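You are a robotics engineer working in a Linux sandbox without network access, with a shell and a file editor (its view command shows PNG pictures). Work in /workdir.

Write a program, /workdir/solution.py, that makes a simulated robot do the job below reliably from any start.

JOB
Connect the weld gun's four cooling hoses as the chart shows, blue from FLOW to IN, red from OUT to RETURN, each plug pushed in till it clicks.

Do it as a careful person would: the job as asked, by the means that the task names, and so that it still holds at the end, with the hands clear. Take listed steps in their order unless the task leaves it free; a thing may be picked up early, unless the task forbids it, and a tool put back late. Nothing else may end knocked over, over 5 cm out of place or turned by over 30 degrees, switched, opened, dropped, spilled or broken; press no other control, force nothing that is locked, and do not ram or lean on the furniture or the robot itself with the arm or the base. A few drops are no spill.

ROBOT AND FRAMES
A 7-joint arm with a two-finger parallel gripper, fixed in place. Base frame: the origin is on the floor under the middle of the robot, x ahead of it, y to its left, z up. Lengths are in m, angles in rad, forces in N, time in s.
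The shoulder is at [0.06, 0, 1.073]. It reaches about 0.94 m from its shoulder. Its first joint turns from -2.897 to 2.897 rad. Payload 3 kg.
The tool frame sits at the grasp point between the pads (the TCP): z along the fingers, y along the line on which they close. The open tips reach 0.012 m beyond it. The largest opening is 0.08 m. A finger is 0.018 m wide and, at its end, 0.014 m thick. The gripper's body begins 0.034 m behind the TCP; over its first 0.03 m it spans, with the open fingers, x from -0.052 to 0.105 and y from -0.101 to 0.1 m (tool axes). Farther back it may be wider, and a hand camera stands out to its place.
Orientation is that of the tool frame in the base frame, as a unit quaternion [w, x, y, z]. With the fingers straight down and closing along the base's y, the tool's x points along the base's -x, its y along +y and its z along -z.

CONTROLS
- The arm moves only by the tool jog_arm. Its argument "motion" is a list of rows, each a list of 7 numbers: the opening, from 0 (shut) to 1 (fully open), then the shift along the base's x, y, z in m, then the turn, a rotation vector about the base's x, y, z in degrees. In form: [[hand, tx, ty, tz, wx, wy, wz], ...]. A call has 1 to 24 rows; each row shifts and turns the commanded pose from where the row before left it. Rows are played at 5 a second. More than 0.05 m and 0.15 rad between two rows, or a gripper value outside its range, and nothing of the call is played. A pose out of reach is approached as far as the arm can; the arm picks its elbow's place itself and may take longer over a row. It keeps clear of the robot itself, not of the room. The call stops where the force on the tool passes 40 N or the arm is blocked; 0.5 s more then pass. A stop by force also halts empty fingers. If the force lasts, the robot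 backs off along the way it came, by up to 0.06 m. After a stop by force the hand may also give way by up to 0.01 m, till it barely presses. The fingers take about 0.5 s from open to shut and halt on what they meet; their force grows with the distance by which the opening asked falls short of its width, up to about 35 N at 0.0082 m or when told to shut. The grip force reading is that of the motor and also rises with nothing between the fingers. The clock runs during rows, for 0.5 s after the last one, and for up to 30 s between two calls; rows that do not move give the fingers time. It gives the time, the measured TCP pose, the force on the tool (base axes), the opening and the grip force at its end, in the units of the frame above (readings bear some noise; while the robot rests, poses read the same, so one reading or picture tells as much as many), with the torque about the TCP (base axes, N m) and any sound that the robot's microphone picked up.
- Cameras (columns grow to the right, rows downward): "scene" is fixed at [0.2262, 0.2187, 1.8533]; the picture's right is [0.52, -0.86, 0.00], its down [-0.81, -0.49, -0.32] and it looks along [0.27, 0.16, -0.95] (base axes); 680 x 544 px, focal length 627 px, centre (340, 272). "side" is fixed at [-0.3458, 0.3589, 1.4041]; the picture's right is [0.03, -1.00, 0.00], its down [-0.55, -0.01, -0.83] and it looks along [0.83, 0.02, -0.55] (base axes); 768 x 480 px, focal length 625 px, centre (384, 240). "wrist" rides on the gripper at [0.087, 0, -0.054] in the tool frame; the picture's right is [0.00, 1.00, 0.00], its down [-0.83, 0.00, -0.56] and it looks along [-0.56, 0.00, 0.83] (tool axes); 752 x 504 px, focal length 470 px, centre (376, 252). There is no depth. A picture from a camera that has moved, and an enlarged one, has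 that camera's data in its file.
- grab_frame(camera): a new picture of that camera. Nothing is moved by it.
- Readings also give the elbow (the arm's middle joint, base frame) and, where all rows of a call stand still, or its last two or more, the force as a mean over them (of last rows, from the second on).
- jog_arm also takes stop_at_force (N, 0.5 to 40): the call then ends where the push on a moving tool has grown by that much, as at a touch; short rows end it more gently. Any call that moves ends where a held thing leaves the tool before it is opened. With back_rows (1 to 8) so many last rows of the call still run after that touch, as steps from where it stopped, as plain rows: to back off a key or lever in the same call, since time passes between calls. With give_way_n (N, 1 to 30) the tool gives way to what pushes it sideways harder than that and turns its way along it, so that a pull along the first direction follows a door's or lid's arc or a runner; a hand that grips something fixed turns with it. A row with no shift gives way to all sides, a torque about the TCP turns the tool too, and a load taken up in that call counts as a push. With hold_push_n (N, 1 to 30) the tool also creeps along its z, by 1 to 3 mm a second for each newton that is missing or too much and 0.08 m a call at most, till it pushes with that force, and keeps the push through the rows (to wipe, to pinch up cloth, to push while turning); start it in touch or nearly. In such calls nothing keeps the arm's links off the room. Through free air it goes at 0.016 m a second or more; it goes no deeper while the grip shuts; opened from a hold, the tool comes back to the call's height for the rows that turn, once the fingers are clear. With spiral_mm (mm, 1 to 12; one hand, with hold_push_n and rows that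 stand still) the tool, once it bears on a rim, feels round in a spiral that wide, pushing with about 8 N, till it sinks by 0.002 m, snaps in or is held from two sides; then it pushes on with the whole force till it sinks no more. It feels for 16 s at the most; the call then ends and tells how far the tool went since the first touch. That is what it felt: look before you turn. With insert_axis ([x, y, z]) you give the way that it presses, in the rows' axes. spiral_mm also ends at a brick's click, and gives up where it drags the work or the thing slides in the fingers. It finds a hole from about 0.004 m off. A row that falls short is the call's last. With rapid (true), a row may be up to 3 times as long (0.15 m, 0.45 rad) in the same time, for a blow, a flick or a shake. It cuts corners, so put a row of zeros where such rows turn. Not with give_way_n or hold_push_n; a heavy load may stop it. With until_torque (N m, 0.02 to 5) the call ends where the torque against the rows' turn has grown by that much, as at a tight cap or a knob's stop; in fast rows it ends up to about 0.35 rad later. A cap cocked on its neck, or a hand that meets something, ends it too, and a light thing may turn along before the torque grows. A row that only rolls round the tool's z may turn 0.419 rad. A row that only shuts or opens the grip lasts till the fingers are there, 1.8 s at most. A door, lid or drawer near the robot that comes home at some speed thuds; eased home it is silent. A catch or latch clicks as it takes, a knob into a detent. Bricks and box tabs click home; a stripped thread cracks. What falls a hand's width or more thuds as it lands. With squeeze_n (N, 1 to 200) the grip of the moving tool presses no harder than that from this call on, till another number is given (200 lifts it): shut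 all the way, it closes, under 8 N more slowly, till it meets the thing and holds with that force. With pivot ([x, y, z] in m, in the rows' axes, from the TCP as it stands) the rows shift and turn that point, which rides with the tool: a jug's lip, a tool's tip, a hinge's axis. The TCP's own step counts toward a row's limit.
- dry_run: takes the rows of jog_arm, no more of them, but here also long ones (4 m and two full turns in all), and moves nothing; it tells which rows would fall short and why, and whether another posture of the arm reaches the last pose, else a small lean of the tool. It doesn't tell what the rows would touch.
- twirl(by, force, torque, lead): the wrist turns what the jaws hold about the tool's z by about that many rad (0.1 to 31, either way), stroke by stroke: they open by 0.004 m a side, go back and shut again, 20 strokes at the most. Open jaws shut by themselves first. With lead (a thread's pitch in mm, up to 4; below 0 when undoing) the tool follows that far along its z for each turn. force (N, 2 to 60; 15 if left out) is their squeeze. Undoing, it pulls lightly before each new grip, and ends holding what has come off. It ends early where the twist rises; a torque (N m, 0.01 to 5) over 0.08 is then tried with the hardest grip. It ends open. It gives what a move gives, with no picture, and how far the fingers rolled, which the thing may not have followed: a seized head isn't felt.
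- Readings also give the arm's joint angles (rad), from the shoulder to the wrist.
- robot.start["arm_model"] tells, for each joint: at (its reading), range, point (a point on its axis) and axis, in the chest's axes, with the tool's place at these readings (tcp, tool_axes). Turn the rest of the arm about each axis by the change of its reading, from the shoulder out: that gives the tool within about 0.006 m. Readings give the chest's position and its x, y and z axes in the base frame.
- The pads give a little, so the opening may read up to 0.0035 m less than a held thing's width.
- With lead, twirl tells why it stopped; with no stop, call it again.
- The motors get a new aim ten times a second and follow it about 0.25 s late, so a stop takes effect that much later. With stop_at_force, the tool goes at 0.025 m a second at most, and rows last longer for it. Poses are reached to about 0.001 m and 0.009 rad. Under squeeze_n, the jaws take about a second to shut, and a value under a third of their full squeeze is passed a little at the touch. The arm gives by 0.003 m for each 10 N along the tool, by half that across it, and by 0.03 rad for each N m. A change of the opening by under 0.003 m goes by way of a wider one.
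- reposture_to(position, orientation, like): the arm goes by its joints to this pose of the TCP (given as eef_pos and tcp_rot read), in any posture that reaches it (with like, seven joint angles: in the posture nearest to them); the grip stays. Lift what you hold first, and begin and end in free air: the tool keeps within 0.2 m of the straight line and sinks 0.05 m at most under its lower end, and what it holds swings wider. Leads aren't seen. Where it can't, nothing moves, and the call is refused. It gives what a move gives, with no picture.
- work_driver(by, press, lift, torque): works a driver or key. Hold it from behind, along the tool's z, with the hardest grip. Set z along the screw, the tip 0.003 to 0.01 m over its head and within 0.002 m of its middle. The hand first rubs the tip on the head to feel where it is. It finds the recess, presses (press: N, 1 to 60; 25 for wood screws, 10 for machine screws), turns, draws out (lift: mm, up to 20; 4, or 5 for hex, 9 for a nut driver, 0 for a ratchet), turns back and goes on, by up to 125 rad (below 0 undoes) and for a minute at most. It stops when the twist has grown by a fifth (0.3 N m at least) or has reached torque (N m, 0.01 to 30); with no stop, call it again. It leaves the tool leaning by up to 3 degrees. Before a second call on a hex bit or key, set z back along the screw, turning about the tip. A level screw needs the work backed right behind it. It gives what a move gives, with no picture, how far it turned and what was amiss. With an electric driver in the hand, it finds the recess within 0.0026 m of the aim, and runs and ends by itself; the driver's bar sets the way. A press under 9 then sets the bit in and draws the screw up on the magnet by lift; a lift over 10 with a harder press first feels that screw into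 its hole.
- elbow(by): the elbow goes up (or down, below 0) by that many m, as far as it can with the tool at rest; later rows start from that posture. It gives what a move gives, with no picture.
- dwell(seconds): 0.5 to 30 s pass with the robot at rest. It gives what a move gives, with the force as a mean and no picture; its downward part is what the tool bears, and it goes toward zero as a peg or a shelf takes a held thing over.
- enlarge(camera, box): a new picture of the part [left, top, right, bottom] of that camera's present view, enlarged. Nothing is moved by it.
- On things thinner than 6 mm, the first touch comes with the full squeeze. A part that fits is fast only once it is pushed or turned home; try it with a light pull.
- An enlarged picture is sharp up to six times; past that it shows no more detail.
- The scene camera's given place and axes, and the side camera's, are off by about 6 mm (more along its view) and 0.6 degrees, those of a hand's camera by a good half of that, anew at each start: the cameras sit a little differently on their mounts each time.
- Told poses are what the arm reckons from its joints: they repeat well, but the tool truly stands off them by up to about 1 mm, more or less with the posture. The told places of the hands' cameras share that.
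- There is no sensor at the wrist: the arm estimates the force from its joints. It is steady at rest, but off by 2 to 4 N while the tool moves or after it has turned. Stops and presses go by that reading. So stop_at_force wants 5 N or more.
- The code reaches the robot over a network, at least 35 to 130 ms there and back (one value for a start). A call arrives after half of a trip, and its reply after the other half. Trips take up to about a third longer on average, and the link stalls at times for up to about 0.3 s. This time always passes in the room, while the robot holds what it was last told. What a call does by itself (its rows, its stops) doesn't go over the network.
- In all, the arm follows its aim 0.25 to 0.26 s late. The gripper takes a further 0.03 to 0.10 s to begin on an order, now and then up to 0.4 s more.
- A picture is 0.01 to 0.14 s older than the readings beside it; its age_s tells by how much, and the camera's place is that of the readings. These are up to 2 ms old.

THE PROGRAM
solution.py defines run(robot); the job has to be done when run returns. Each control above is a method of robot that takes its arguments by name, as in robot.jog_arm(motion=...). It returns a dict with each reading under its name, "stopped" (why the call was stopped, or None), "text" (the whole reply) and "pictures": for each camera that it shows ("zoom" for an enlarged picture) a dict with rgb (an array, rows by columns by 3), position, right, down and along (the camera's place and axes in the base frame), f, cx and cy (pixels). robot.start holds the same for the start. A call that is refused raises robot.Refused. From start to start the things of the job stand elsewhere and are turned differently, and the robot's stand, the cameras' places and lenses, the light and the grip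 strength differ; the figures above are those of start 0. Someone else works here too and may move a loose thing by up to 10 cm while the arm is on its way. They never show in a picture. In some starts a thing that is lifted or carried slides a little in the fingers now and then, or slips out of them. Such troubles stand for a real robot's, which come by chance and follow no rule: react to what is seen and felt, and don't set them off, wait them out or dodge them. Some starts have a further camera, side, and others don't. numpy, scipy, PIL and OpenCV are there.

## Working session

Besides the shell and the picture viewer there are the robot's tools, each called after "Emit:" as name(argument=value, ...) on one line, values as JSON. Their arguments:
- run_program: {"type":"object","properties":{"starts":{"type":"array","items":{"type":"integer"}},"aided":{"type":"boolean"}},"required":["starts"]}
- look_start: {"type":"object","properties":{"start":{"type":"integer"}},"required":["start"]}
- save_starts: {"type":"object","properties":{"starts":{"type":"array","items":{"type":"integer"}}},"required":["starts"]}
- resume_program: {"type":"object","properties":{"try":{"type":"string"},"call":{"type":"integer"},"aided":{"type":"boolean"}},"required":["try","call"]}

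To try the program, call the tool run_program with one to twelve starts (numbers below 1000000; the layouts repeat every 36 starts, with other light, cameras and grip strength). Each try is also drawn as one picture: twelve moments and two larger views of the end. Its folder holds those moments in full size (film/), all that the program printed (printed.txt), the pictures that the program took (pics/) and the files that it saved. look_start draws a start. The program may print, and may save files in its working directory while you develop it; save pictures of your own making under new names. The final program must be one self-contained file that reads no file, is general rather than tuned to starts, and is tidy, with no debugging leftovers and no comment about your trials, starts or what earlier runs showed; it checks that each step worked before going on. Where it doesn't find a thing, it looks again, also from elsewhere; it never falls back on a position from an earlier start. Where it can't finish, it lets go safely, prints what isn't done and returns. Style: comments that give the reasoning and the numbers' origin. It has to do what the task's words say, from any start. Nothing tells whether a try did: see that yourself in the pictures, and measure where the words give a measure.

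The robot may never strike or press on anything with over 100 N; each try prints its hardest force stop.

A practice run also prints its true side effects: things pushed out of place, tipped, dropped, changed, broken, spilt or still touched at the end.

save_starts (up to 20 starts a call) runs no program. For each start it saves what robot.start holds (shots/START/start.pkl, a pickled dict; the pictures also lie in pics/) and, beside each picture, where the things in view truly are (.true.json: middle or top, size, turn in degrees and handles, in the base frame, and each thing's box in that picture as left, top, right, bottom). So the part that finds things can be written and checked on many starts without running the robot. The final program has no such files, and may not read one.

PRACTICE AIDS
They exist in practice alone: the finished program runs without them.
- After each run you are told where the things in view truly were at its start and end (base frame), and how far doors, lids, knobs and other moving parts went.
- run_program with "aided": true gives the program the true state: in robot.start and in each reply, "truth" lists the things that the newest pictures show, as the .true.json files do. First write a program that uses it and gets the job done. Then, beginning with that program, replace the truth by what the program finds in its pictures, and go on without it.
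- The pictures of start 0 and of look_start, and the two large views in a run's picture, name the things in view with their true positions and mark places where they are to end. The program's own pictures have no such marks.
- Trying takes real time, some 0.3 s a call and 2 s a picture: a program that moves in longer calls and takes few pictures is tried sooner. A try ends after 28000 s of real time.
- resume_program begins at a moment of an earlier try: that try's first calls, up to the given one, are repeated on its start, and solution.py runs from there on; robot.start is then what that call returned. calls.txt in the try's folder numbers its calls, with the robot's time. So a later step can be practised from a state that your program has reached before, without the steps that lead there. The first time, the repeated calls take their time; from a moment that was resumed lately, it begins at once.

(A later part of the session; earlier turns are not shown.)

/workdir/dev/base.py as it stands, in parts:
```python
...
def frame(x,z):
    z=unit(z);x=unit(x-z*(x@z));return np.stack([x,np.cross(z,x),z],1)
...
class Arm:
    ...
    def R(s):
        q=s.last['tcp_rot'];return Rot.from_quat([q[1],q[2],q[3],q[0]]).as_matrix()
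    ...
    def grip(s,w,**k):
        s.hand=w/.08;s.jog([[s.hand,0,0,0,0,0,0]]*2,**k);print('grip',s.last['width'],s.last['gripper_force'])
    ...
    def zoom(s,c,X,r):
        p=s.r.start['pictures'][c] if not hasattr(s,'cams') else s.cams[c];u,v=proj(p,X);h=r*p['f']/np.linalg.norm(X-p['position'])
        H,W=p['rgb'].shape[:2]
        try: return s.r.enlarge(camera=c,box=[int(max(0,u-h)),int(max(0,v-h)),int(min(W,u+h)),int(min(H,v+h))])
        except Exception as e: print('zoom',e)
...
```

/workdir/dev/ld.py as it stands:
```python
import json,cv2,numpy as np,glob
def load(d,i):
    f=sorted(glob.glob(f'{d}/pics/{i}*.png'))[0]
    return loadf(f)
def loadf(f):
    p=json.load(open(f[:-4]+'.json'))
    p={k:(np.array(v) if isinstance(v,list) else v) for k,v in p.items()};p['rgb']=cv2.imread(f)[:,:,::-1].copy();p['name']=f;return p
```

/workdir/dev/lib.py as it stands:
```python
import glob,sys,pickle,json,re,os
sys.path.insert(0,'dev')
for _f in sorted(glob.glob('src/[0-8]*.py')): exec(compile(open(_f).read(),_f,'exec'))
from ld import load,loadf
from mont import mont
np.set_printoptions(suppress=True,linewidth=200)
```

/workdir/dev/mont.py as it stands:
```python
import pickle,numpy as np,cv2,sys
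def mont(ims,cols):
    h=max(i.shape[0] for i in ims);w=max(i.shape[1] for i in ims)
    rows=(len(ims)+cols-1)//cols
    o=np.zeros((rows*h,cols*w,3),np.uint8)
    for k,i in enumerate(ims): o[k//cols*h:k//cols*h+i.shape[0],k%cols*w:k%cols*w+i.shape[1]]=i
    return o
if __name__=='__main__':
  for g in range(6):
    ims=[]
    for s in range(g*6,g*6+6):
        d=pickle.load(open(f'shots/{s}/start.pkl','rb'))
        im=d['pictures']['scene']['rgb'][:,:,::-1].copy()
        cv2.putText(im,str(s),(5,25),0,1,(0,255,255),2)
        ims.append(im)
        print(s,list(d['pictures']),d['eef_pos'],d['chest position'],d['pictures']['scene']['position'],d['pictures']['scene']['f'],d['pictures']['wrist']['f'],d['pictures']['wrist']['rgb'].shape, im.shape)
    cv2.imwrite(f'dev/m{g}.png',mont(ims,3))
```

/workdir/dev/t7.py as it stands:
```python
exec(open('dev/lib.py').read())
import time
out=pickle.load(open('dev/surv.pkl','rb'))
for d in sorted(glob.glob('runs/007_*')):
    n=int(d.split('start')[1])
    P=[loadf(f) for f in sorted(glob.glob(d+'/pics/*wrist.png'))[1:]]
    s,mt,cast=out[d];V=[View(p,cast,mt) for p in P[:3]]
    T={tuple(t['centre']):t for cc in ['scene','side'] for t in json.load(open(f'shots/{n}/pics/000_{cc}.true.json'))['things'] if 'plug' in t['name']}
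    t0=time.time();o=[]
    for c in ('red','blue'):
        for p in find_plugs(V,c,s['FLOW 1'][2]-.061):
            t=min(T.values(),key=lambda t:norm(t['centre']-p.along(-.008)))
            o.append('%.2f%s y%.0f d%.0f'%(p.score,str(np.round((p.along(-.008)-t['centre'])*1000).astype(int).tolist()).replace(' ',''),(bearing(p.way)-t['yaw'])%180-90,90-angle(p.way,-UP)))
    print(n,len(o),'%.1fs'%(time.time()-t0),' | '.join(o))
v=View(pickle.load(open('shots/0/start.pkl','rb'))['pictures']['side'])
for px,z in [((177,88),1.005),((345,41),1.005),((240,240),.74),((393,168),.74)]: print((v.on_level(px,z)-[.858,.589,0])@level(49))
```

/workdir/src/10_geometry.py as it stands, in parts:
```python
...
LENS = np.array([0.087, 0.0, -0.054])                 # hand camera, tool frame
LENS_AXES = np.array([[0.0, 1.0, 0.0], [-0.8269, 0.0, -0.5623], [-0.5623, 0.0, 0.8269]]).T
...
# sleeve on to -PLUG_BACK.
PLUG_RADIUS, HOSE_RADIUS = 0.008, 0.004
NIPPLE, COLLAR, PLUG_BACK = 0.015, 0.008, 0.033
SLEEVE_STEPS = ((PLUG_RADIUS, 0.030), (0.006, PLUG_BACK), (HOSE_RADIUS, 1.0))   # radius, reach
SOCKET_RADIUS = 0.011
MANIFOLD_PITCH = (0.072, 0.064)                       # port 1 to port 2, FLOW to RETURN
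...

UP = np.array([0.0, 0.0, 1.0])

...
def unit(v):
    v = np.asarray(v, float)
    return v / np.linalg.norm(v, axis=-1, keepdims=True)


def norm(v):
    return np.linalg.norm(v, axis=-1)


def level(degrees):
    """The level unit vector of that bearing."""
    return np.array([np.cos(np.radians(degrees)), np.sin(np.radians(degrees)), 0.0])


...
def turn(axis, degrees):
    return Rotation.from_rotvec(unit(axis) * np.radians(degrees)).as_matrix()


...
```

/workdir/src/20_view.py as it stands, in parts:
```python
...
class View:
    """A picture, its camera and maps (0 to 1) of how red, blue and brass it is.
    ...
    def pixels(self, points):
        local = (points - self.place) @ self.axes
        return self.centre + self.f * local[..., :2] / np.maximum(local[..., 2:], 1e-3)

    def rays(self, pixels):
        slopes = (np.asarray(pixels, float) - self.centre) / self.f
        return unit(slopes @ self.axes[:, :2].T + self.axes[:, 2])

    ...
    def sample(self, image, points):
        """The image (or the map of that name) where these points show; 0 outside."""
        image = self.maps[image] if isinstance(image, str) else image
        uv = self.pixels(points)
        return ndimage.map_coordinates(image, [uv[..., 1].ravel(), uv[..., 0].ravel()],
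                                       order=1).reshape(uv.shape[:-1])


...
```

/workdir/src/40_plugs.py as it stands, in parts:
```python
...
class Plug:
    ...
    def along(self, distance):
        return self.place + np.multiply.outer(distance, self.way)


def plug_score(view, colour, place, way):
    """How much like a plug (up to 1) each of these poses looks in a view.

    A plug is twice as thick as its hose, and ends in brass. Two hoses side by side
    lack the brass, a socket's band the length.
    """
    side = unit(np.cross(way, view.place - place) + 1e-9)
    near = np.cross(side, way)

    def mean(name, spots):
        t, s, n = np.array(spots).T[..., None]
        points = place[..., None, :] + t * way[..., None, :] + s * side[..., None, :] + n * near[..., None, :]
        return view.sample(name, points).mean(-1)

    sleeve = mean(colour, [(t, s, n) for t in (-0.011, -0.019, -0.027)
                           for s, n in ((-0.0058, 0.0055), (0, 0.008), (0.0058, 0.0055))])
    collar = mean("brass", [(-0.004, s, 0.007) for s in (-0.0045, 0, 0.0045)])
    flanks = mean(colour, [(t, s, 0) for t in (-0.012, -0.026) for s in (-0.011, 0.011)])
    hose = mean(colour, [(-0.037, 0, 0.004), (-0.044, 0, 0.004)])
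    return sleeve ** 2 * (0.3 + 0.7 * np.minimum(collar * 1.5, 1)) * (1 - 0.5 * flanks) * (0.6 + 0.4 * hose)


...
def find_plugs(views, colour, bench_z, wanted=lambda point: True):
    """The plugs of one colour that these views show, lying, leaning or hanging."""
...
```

View /workdir/dev/v.png

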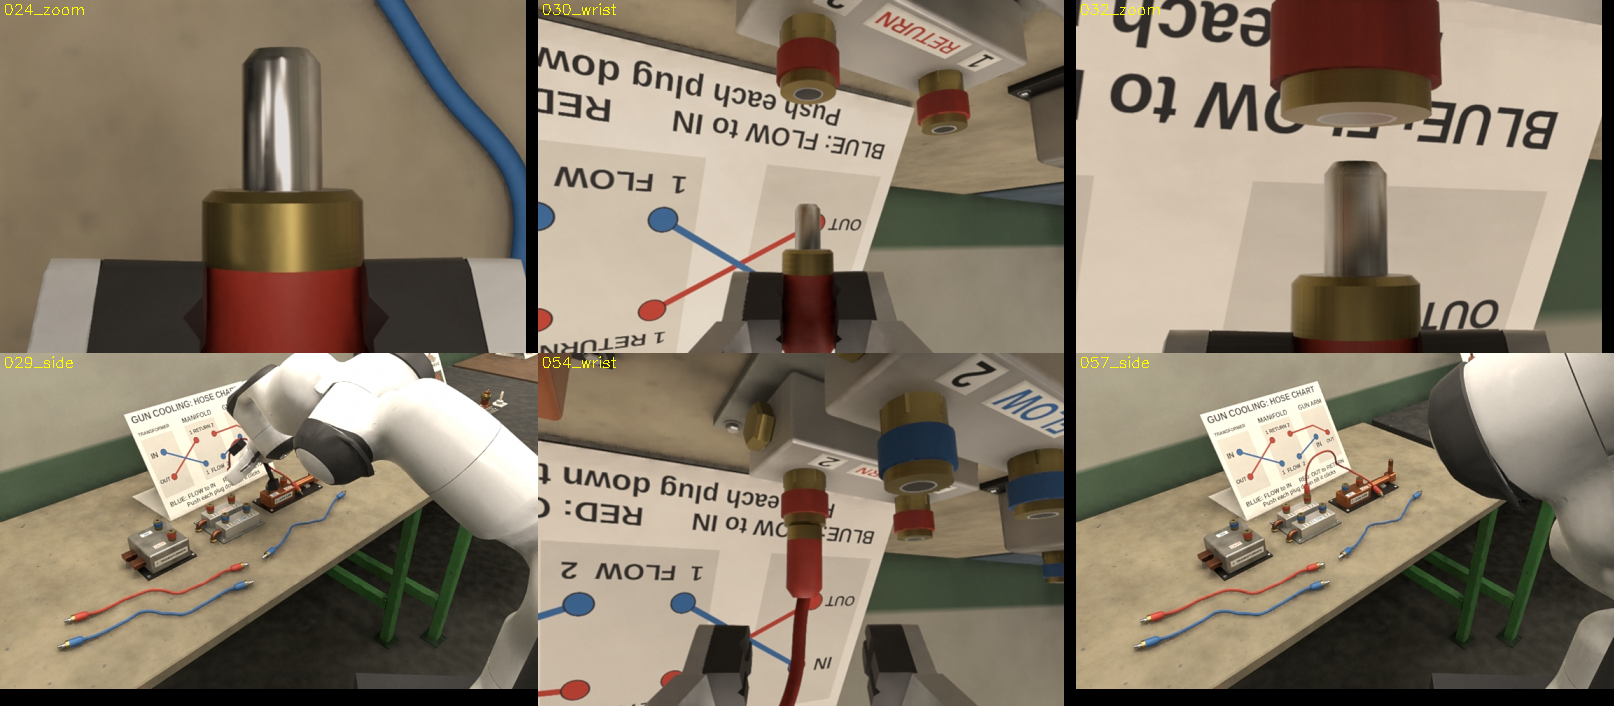

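```bash
cd /workdir && python3 - <<'E'
import re
f='src/10_geometry.py';s=open(f).read()
s=s.replace("PLUG_RADIUS, HOSE_RADIUS = 0.008, 0.004","PLUG_RADIUS, HOSE_RADIUS = 0.008, 0.003")
s=s.replace("NIPPLE, COLLAR, PLUG_BACK = 0.015, 0.008, 0.033","NIPPLE, COLLAR, PLUG_BACK = 0.0145, 0.0075, 0.032")
s=s.replace("((PLUG_RADIUS, 0.030), (0.006, PLUG_BACK), (HOSE_RADIUS, 1.0))","((PLUG_RADIUS, 0.029), (0.0055, PLUG_BACK), (HOSE_RADIUS, 1.0))")
open(f,'w').write(s)
f='src/40_plugs.py';s=open(f).read()
s=s.replace("[(-0.037, 0, 0.004), (-0.044, 0, 0.004)]","[(-0.036, 0, HOSE_RADIUS), (-0.041, 0, HOSE_RADIUS)]").replace("(-0.011, -0.019, -0.027)","(-0.0105, -0.018, -0.0255)")
open(f,'w').write(s)
E
sed -i 's/along(-.008)/along(-.0085)/g; /^v=View(pickle/d; /^for px,z in/d' dev/t7.py; python3 dev/t7.py
```

```text
10 6 0.6s 0.95[-1,-1,1] y-1 d-5 | 0.93[0,-2,1] y-3 d-3 | 0.87[4,-4,-11] y-4 d3 | 0.95[-2,0,1] y-2 d-3 | 0.93[0,-2,-1] y17 d4 | 0.93[-1,-2,1] y-3 d-2
11 6 1.0s 0.95[-1,1,1] y-3 d-4 | 0.95[-1,-1,1] y-3 d-4 | 0.87[-3,8,-11] y-2 d3 | 0.87[5,-5,-9] y-3 d3 | 0.95[-1,0,1] y-3 d-3 | 0.60[-1,0,1] y1 d12
14 8 0.8s 0.95[0,1,1] y-2 d-4 | 0.95[1,0,1] y-3 d-4 | 0.87[-2,7,-11] y-3 d1 | 0.87[9,-3,-11] y-2 d5 | 0.95[1,-1,1] y-3 d-0 | 0.93[1,1,1] y-5 d3 | 0.93[1,0,0] y2 d10 | 0.75[2,3,2] y-8 d-3
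16 8 0.8s 0.95[-2,0,2] y-2 d-4 | 0.95[-1,-2,2] y-5 d-2 | 0.87[-3,4,-4] y1 d-10 | 0.87[8,-3,-12] y-3 d-1 | 0.95[0,-1,2] y-3 d-3 | 0.95[-1,-1,2] y-3 d-2 | 0.93[0,-1,1] y0 d6 | 0.87[-5,4,-8] y-2 d0
2 8 0.7s 0.95[-1,0,-3] y-17 d-5 | 0.95[-1,-1,-3] y-4 d-4 | 0.87[-4,9,-12] y-3 d-3 | 0.87[4,-3,-9] y-5 d-4 | 0.95[-1,-1,-3] y-4 d-2 | 0.95[-1,0,-3] y-2 d-3 | 0.87[-7,6,-9] y-3 d2 | 0.87[7,-6,-11] y-3 d-1
25 8 0.8s 0.95[1,-1,-1] y-3 d-4 | 0.93[0,-1,0] y-3 d-6 | 0.87[-3,4,-11] y-51 d0 | 0.87[14,-6,-17] y12 d-4 | 0.95[-1,0,-1] y-0 d-4 | 0.95[0,-2,-1] y-3 d-2 | 0.87[12,-3,-18] y-3 d-3 | 0.87[-5,11,-16] y-2 d-1
28 8 0.7s 0.95[0,1,3] y-2 d-6 | 0.95[1,0,3] y-62 d-8 | 0.87[-4,3,-5] y-31 d-8 | 0.87[6,-2,-10] y-3 d2 | 0.95[-1,-1,3] y15 d1 | 0.89[0,2,2] y-2 d-4 | 0.87[-3,11,-10] y-1 d-3 | 0.87[13,-2,-10] y-2 d0
29 7 0.7s 0.95[0,1,0] y-2 d-3 | 0.95[-1,0,0] y-3 d-2 | 0.87[-2,5,-6] y-5 d7 | 0.87[3,-3,-6] y-2 d5 | 0.95[-1,1,0] y-2 d-3 | 0.93[-1,0,1] y-3 d2 | 0.87[3,-2,-4] y-0 d4
3 7 0.8s 0.95[-1,0,0] y-3 d-4 | 0.95[0,-1,0] y-4 d-5 | 0.87[-3,4,-9] y-3 d-2 | 0.95[-1,0,0] y-3 d-3 | 0.93[-1,-1,-1] y-3 d-2 | 0.87[-3,6,-9] y-2 d2 | 0.87[8,-3,-10] y-2 d0
5 8 0.6s 0.95[0,-1,-1] y-4 d-3 | 0.95[-1,1,-1] y-1 d-6 | 0.87[-2,7,-8] y-4 d3 | 0.87[5,-3,-9] y-1 d4 | 0.95[0,-1,-1] y-4 d-2 | 0.95[0,1,-1] y-2 d-5 | 0.87[-4,6,-8] y-3 d-2 | 0.87[7,-2,-11] y-1 d2
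6 7 0.6s 0.95[0,1,1] y-2 d-5 | 0.95[-1,-1,1] y-4 d-5 | 0.87[-3,10,-11] y-3 d1 | 0.87[5,-7,-12] y-3 d-3 | 0.95[0,1,1] y-2 d-4 | 0.93[-1,0,1] y-3 d-2 | 0.87[9,-4,-10] y-4 d-2
8 6 0.8s 0.95[0,-2,-1] y-5 d-4 | 0.93[0,-1,-2] y-2 d-4 | 0.87[-2,3,-5] y-48 d3 | 0.95[0,1,-1] y-3 d-4 | 0.93[0,-1,-1] y-3 d-1 | 0.87[6,-3,-11] y-1 d3
```

```bash
cd /workdir && grep -n -i -E "heard|snap|pop" runs/00[456]_start0/printed.txt | cut -c1-400 | head -12; grep -n -i -E "fall short|spiral|felt" runs/00[356]_start0/printed.txt | cut -c1-600 | head -12; python3 - <<'E'
import pickle,json
s=pickle.load(open('shots/0/start.pkl','rb'))
print([k for k in s]); print(s['arm_model'])
print(json.load(open('shots/0/pics/000_scene.true.json'))['things'][:4])
E
```

```text
runs/005_start0/printed.txt:26:[0.685, 0.4875, 0.8269] [0.75, -5.81, -2.11] [0.48, 0.1, 0.48] 0.0149 None {'heard': 'pop'}
runs/006_start0/printed.txt:7:   push [ -0.8  -1.5 -19.9] [1.7, -2.6, 2.0] 0.0147 52.0 stopped in row 16: the force on the tool changed by as much as was asked; the commanded pose now lies on the row's line, as far along as the tool got {'heard': 'snap', 'stopped in row 16': "the force on the tool changed by as much as was asked; the commanded pose now lies on the row's line, as far along as the t
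runs/006_start0/printed.txt:8:   out [-1.4  0.7 15.4] [0.3, -0.3, -0.6] 0.0147 54.4 None {'heard': 'pop'}
runs/006_start0/printed.txt:11:   push [ -0.9  -1.7 -19.9] [0.0, 1.3, 2.8] 0.0147 60.9 stopped in row 16: the force on the tool changed by as much as was asked; the commanded pose now lies on the row's line, as far along as the tool got {'heard': 'snap', 'stopped in row 16': "the force on the tool changed by as much as was asked; the commanded pose now lies on the row's line, as far along as the t
runs/006_start0/printed.txt:12:   out [-0.5 -3.4 15.7] [3.3, -0.3, -1.8] 0.0147 63.3 None {'heard': 'pop'}
runs/006_start0/printed.txt:19:   push [ -0.7  -1.6 -20.1] [0.1, -2.5, -0.4] 0.0147 77.0 stopped in row 4: it sank and bears again, or is held from two sides; the commanded pose is now the measured one {'the tool went since the first touch': [-0.0005, -0.0008, -0.0121], 'heard': 'snap', 'stopped in row 4': 'it sank and bears again, or is held from two sides; the commanded pose is now the measured 
runs/006_start0/printed.txt:20:   out [-0.3 -1.7 15.1] [0.4, -2.1, -2.6] 0.0147 79.3 None {'heard': 'pop'}
runs/006_start0/printed.txt:23:   push [ -0.4  -1.9 -20.1] [1.1, -0.5, -1.0] 0.0147 85.7 stopped in row 4: it sank and bears again, or is held from two sides; the commanded pose is now the measured one {'the tool went since the first touch': [0.0, -0.0003, -0.0094], 'heard': 'snap', 'stopped in row 4': 'it sank and bears again, or is held from two sides; the commanded pose is now the measured one'
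runs/006_start0/printed.txt:24:   out [ 0.2 -1.6 15.9] [-0.1, -0.3, -3.5] 0.0147 88.1 None {'heard': 'pop'}
runs/006_start0/printed.txt:27:   push [ -0.7  -2.6 -20.1] [2.4, -0.4, -1.0] 0.0147 98.7 stopped in row 4: it sank and bears again, or is held from two sides; the commanded pose is now the measured one {'the tool went since the first touch': [0.0035, -0.0035, -0.0141], 'heard': 'snap', 'stopped in row 4': 'it sank and bears again, or is held from two sides; the commanded pose is now the measured o
runs/006_start0/printed.txt:28:   out [-0.6 -1.8 15.5] [0.7, 0.4, -1.7] 0.0147 101.1 None {'heard': 'pop'}
runs/006_start0/printed.txt:57:would fall short: row 1 (row 1: the arm is stretched; short by 0.196 m and 1.012 rad; no clear posture reaches the last pose from here)
['stopped', 'text', 'time', 'eef_pos', 'tcp_rot', 'force', 'moment', 'width', 'gripper_force', 'joint angles', 'elbow', 'chest position', 'chest axes', 'pictures', 'arm_model']
{'at': [0.00873, -0.20508, -0.13509, 2.37661, -0.03316, 0.96796, -0.10507], 'range': [[-2.86234, 2.86234], [-1.72788, 1.72788], [-2.86234, 2.86234], [0.10472, 3.03687], [-2.86234, 2.86234], [-0.57596, 3.12414], [-3.64774, 2.07694]], 'point': [[0.06, 0.0, 0.0], [0.06, 0.0, 0.0], [-0.0044, -0.0006, 0.3094], [0.0758, -0.011, 0.326], [0.4366, -0.0517, 0.1764], [0.4366, -0.0517, 0.1764], [0.5242, -0.0609, 0.0695]], 'axis': [[0.0, 0.0, 1.0], [-0.0088, 1.0, 0.0], [-0.2037, -0.0018, 0.979], [0.1232, 0.992, 0.0274], [0.8195, -0.0861, -0.5665], [0.1046, 0.9945, 0.0001], [0.0005, 0.0001, -1.0]], 'slides': [False, False, False, False, False, False, False], 'tcp': [0.5243, -0.0608, -0.0305], 'tool_axes': [[-1.0, -0.0002, -0.0005], [-0.0002, 1.0, 0.0001], [0.0005, 0.0001, -1.0]]}
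[{'name': 'blue hose', 'centre': [0.295, 0.593, 0.744], 'corners': [[0.373, 0.453, 0.748], [0.373, 0.453, 0.748], [0.216, 0.732, 0.748], [0.216, 0.732, 0.748]], 'top_z': 0.748, 'box': [92, 317, 268, 347]}, {'name': 'blue hose plug', 'centre': [0.206, 0.751, 0.748], 'size': [0.016, 0.016, 0.046], 'yaw': -150.0, 'tilt': 90, 'foot_top_z': [0.74, 0.756], 'box': [67, 325, 94, 335]}, {'name': 'blue hose plug', 'centre': [0.383, 0.435, 0.748], 'size': [0.016, 0.016, 0.046], 'yaw': -150.0, 'tilt': 90, 'foot_top_z': [0.74, 0.756], 'box': [268, 330, 294, 340]}, {'name': 'red hose', 'centre': [0.359, 0.609, 0.744], 'corners': [[0.436, 0.468, 0.748], [0.436, 0.468, 0.748], [0.281, 0.748, 0.748], [0.281, 0.748, 0.748]], 'top_z': 0.748, 'box': [108, 287, 280, 312]}]
```

```bash
cd /workdir && cat > src/45_hoses.py <<'E'
def trace_hose(views, plug, bench_z):
    """Points along the hose, from the back of this plug to the back of its other one.

    A beam search in space: each step may bend a little, and gains by how much of the
    hose's colour the views show there. So it passes crossings and hidden stretches.
    """
    steps = 42
    ridges = [cv2.GaussianBlur(v.maps[plug.colour], (0, 0), 2.0) for v in views]
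    bends = np.array([(0.0, 0.0)] + [size * level(a)[:2] for size in (0.15, 0.36) for a in range(0, 360, 45)])
    paths, ways, scores = plug.along(-PLUG_BACK)[None, None], -plug.way[None], np.zeros(1)
    for _ in range(steps):
        across = unit(np.cross(ways, UP + 1e-3))
        ahead = unit(ways[:, None] + bends @ np.stack([across, np.cross(ways, across)], 1))
        tips = paths[:, -1:] + ahead * HOSE_LENGTH / steps
        shown = sum(v.sample(r, tips) for v, r in zip(views, ridges))
        framed = sum(v.sample("seen", tips) for v in views)
        sunk = np.maximum(bench_z - tips[..., 2], 0)
        total = (scores[:, None] + (shown / (framed + 0.15)) ** 2 - norm(bends) ** 2 - sunk / 0.005).ravel()
        order = np.argsort(-total)[:2000]
        # Keeping only the best path into each 2 mm cell keeps the beam wide.
        cells = np.round(tips.reshape(-1, 3)[order] / 0.002) @ [1, 1e4, 1e8]
        keep = order[np.sort(np.unique(cells, return_index=True)[1])[:300]]
        paths = np.concatenate([paths[keep // len(bends)], tips.reshape(-1, 1, 3)[keep]], 1)
        ways, scores = ahead.reshape(-1, 3)[keep], total[keep]
    return paths[0]


def held_plug(view, colour, tcp, axes):
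    """How a plug sits between the pads, from a close-up: a Hold, or None if none shows.

    The pads keep its axis in the tool's x-z plane. The seam between sleeve and collar
    is a circle: its row gives the place, its bow the slant, and the collar's width
    gives the distance.
    """
    sleeve = view.maps[colour]
    column, half = int(view.pixels(tcp)[0]), view.f * PLUG_RADIUS / norm(tcp - view.place)
    span = int(0.6 * half)
    below, above = (ndimage.uniform_filter1d(m[:, column - span:column + span].mean(1), span)
                    for m in (sleeve, view.maps["brass"]))
    seam = np.minimum(above[:-span], below[span:] - below[:-span]) + 0.2 * below[span:]
    row = int(seam.argmax()) + span // 2
    if seam.max() < 0.5 or not span < row < len(sleeve) - span:
        return None
    column = int(ndimage.center_of_mass(sleeve[row:row + span, column - 2 * span:column + 2 * span])[1]
                 + column - 2 * span)
    columns = column + (np.linspace(-0.75, 0.75, 31) * half).astype(int)
    change = ndimage.gaussian_filter(sleeve - view.maps["brass"], 2.0, order=(1, 0))
    rows = row - span + change[row - span:row + span, columns].argmax(0)
    rim = int(np.median(np.r_[rows[:3], rows[-3:]]))
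    rise = ndimage.gaussian_filter1d(view.yellow[max(rim - span, 0):max(rim - span // 3, 1)].mean(0), 1.5, order=1)
    _, left, right = max((rise[column + off - reach] - rise[column + reach], column + off - reach, column + reach)
                         for reach in range(int(0.8 * half), int(1.15 * half)) for off in range(-10, 11))
    on_seam = view.rays(np.c_[columns, rows])
    on_flanks = view.rays([(left, rim - span // 2), (right, rim - span // 2)])

    def errors(x):
        way, offset = axes @ Hold(x[3]).way, view.place - tcp - axes @ x[:3]
        flanks = np.abs(unit(np.cross(on_flanks, way)) @ offset) - PLUG_RADIUS
        # Where the seam's rays meet the plug's side, and how far along its axis that is.
        ray, eye = on_seam - np.outer(on_seam @ way, way), offset - way * (offset @ way)
        a, b = norm(ray) ** 2, ray @ eye
        length = (-b - np.sqrt(np.maximum(b ** 2 - a * (eye @ eye - PLUG_RADIUS ** 2), 0))) / a
        return np.r_[offset @ way + length * (on_seam @ way) + COLLAR, 3 * flanks] / 0.0001

    usual = Hold(SLANTS[0])
    fit = least_squares(errors, np.r_[usual.place, usual.slant], x_scale=[0.001] * 3 + [3], loss="soft_l1")
    if np.median(np.abs(fit.fun)) > 1.5 or abs(fit.x[1]) > 0.004:
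        return None
    hold = Hold(fit.x[3], place=fit.x[:3] * [1, 0, 1])
    hold.raw = fit.x, np.median(np.abs(fit.fun)), columns, rows, left, right, rim  #DEV
    return hold


E
cat > src/42_hold.py <<'E'
class Hold:
    """How a plug sits in the hand: the slant of its axis from the tool's x toward the
    tool's z, in degrees, and its place in the tool frame."""

    def __init__(self, slant, shallow=0.0075, place=None):
        cos, sin, _ = level(slant)
        self.slant, self.way = slant, np.array([cos, 0.0, sin])
        self.toward_hand = np.array([sin, 0.0, -cos])
        self.place = self.way * GRIP_BACK - self.toward_hand * shallow if place is None else place

    def pose(self, place, heading, dip, side):
        """The tool's pose that puts the plug at that place, its tip on that heading and
        dipping by that much. side is the hand's bearing once the plug is stood upright."""
        lean = turn(level(heading - 90), 90 - dip)
        way, toward_hand = lean @ -UP, lean @ level(side)
        axes = (np.array([way, toward_hand, np.cross(way, toward_hand)]).T
                @ np.array([self.way, self.toward_hand, np.cross(self.way, self.toward_hand)]))
        return place - axes @ self.place, axes


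E
python3 - <<'E'
f='/workdir/src/10_geometry.py';s=open(f).read()
s=s.replace("SOCKET_RADIUS = 0.011","HOSE_LENGTH = 0.335                                   # between the backs of its plugs\nSOCKET_RADIUS = 0.011")
s=s.replace("((PLUG_RADIUS, 0.029),","((0.0078, 0.029),")
s=s.replace("UP = np.array([0.0, 0.0, 1.0])","""# The grip. At a slant near 45 degrees one grip both takes a lying plug and stands it
# upright, with the hand clear of the bench, and the camera sees the plug from the side.
SLANTS = (42.0, 35.0)
GRIP_BACK = 0.021                                     # the pads take the sleeve's middle

UP = np.array([0.0, 0.0, 1.0])""")
open(f,'w').write(s)
E
cat > dev/t9.py <<'E'
exec(open('dev/lib.py').read())
import time
for f in ['runs/004_start0/pics/024_zoom.png']+glob.glob('runs/00[56]_start0/pics/*zoom.png'):
    p=loadf(f);v=View(p,(0.05,0.1));R=v.told_axes@LENS_AXES.T;tcp=v.told_place-R@LENS
    h=held_plug(v,'red',tcp,R);print(f,h and (h.raw[0].round(4),h.raw[1],h.raw[3:]))
out=pickle.load(open('dev/surv.pkl','rb'));ims=[]
for d in sorted(glob.glob('runs/007_*')):
    P=[loadf(f) for f in sorted(glob.glob(d+'/pics/*wrist.png'))[1:]]
    s,mt,cast=out[d];V=[View(p,cast,mt) for p in P[:3]];z=s['FLOW 1'][2]-.061
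    o=[];t0=time.time();im=P[1]['rgb'][:,:,::-1].copy()
    for c in ('red','blue'):
        ps=find_plugs(V,c,z)
        for p in ps:
            T=trace_hose(V,p,z);q=min(ps,key=lambda q:norm(q.along(-PLUG_BACK)-T[-1]));e=T[-1]-q.along(-PLUG_BACK)
            o.append('%.0f/%.0f'%(e@q.way*1000,norm(np.cross(e,q.way))*1000))
            cv2.polylines(im,[V[1].pixels(T).round().astype(np.int32)],False,(0,255,0),1)
    print(d,'%.1f'%(time.time()-t0),*o);ims.append(cv2.resize(im,None,fx=.7,fy=.7,interpolation=cv2.INTER_AREA))
cv2.imwrite('dev/v.png',mont(ims[:6],3))
E
python3 dev/t9.py
```

```text
runs/004_start0/pics/024_zoom.png (array([ 0.0098,  0.0019,  0.0194, 43.7438]), np.float64(0.14210289984190916), (array([383, 384, 385, 385, 386, 386, 386, 387, 387, 387, 387, 388, 388, 388, 388, 389, 389, 389, 389, 388, 388, 388, 387, 387, 387, 386, 386, 385, 385, 385, 384]), 289, 518, 384))
runs/006_start0/pics/083_zoom.png (array([ 0.038 ,  0.0011,  0.027 , 54.9719]), np.float64(0.742259665130994), (array([131, 130, 128, 127, 126, 125, 124, 123, 123, 122, 121, 121, 121, 121, 120, 120, 120, 120, 120, 120, 120, 120, 120, 120, 120, 120, 121, 122, 122, 123, 124]), 288, 490, 126))
runs/006_start0/pics/033_zoom.png None
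runs/006_start0/pics/089_zoom.png (array([ 0.03  ,  0.    ,  0.0361, 33.3108]), np.float64(0.7054224541716991), (array([175, 176, 177, 177, 177, 178, 178, 178, 178, 179, 179, 179, 179, 179, 180, 180, 180, 180, 180, 180, 180, 180, 180, 180, 180, 180, 180, 180, 180, 179, 179]), 287, 464, 178))
runs/006_start0/pics/077_zoom.png (array([ 0.0359,  0.0008,  0.0258, 43.1776]), np.float64(0.45244289452241526), (array([184, 184, 183, 183, 182, 182, 182, 182, 181, 181, 181, 181, 181, 181, 180, 180, 180, 180, 180, 180, 180, 180, 180, 180, 180, 180, 180, 180, 180, 180, 180]), 285, 486, 181))
runs/005_start0/pics/089_zoom.png None
runs/005_start0/pics/062_zoom.png (array([ 0.0232,  0.0002,  0.031 , 42.1538]), np.float64(0.42958934886329), (array([271, 271, 271, 270, 270, 270, 270, 269, 269, 269, 268, 268, 268, 268, 268, 268, 268, 268, 268, 268, 268, 268, 268, 268, 268, 268, 268, 268, 268, 268, 268]), 288, 467, 269))
runs/007_start10 1.1 -2/1 -14/252 -173/276 -3/3 -3/6 35/243
runs/007_start11 1.5 -25/54 -29/50 -120/287 -127/291 -3/18 -69/316
runs/007_start14 1.5 -33/214 -9/20 -171/279 -123/289 3/271 -143/274 -156/286 -6/7
runs/007_start16 1.5 -6/10 -1/16 -39/316 -150/288 -18/29 -5/3 -111/306 -132/290
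runs/007_start2 1.3 -2/10 -8/18 -123/302 -38/270 -21/216 -13/25 -145/292 -113/299
runs/007_start25 1.3 -2/12 -21/49 -59/313 -103/272 -11/19 -1/218 -130/300 -138/283
runs/007_start28 1.4 -5/10 2/30 -75/269 -150/290 -20/43 -19/42 -134/269 -102/263
runs/007_start29 1.2 -6/15 -19/29 -141/297 -194/268 -11/26 -100/210 -191/269
runs/007_start3 1.4 -310/15 -7/24 -151/291 -18/44 -21/45 -110/276 -116/274
runs/007_start5 1.2 -26/50 -3/5 -126/291 -194/267 -27/213 -6/14 -150/291 -106/299
runs/007_start6 1.2 -13/39 -18/39 -136/296 -163/287 -34/318 3/224 -144/287
runs/007_start8 1.2 -2/3 3/244 -173/280 -10/24 -11/210 -174/278
```

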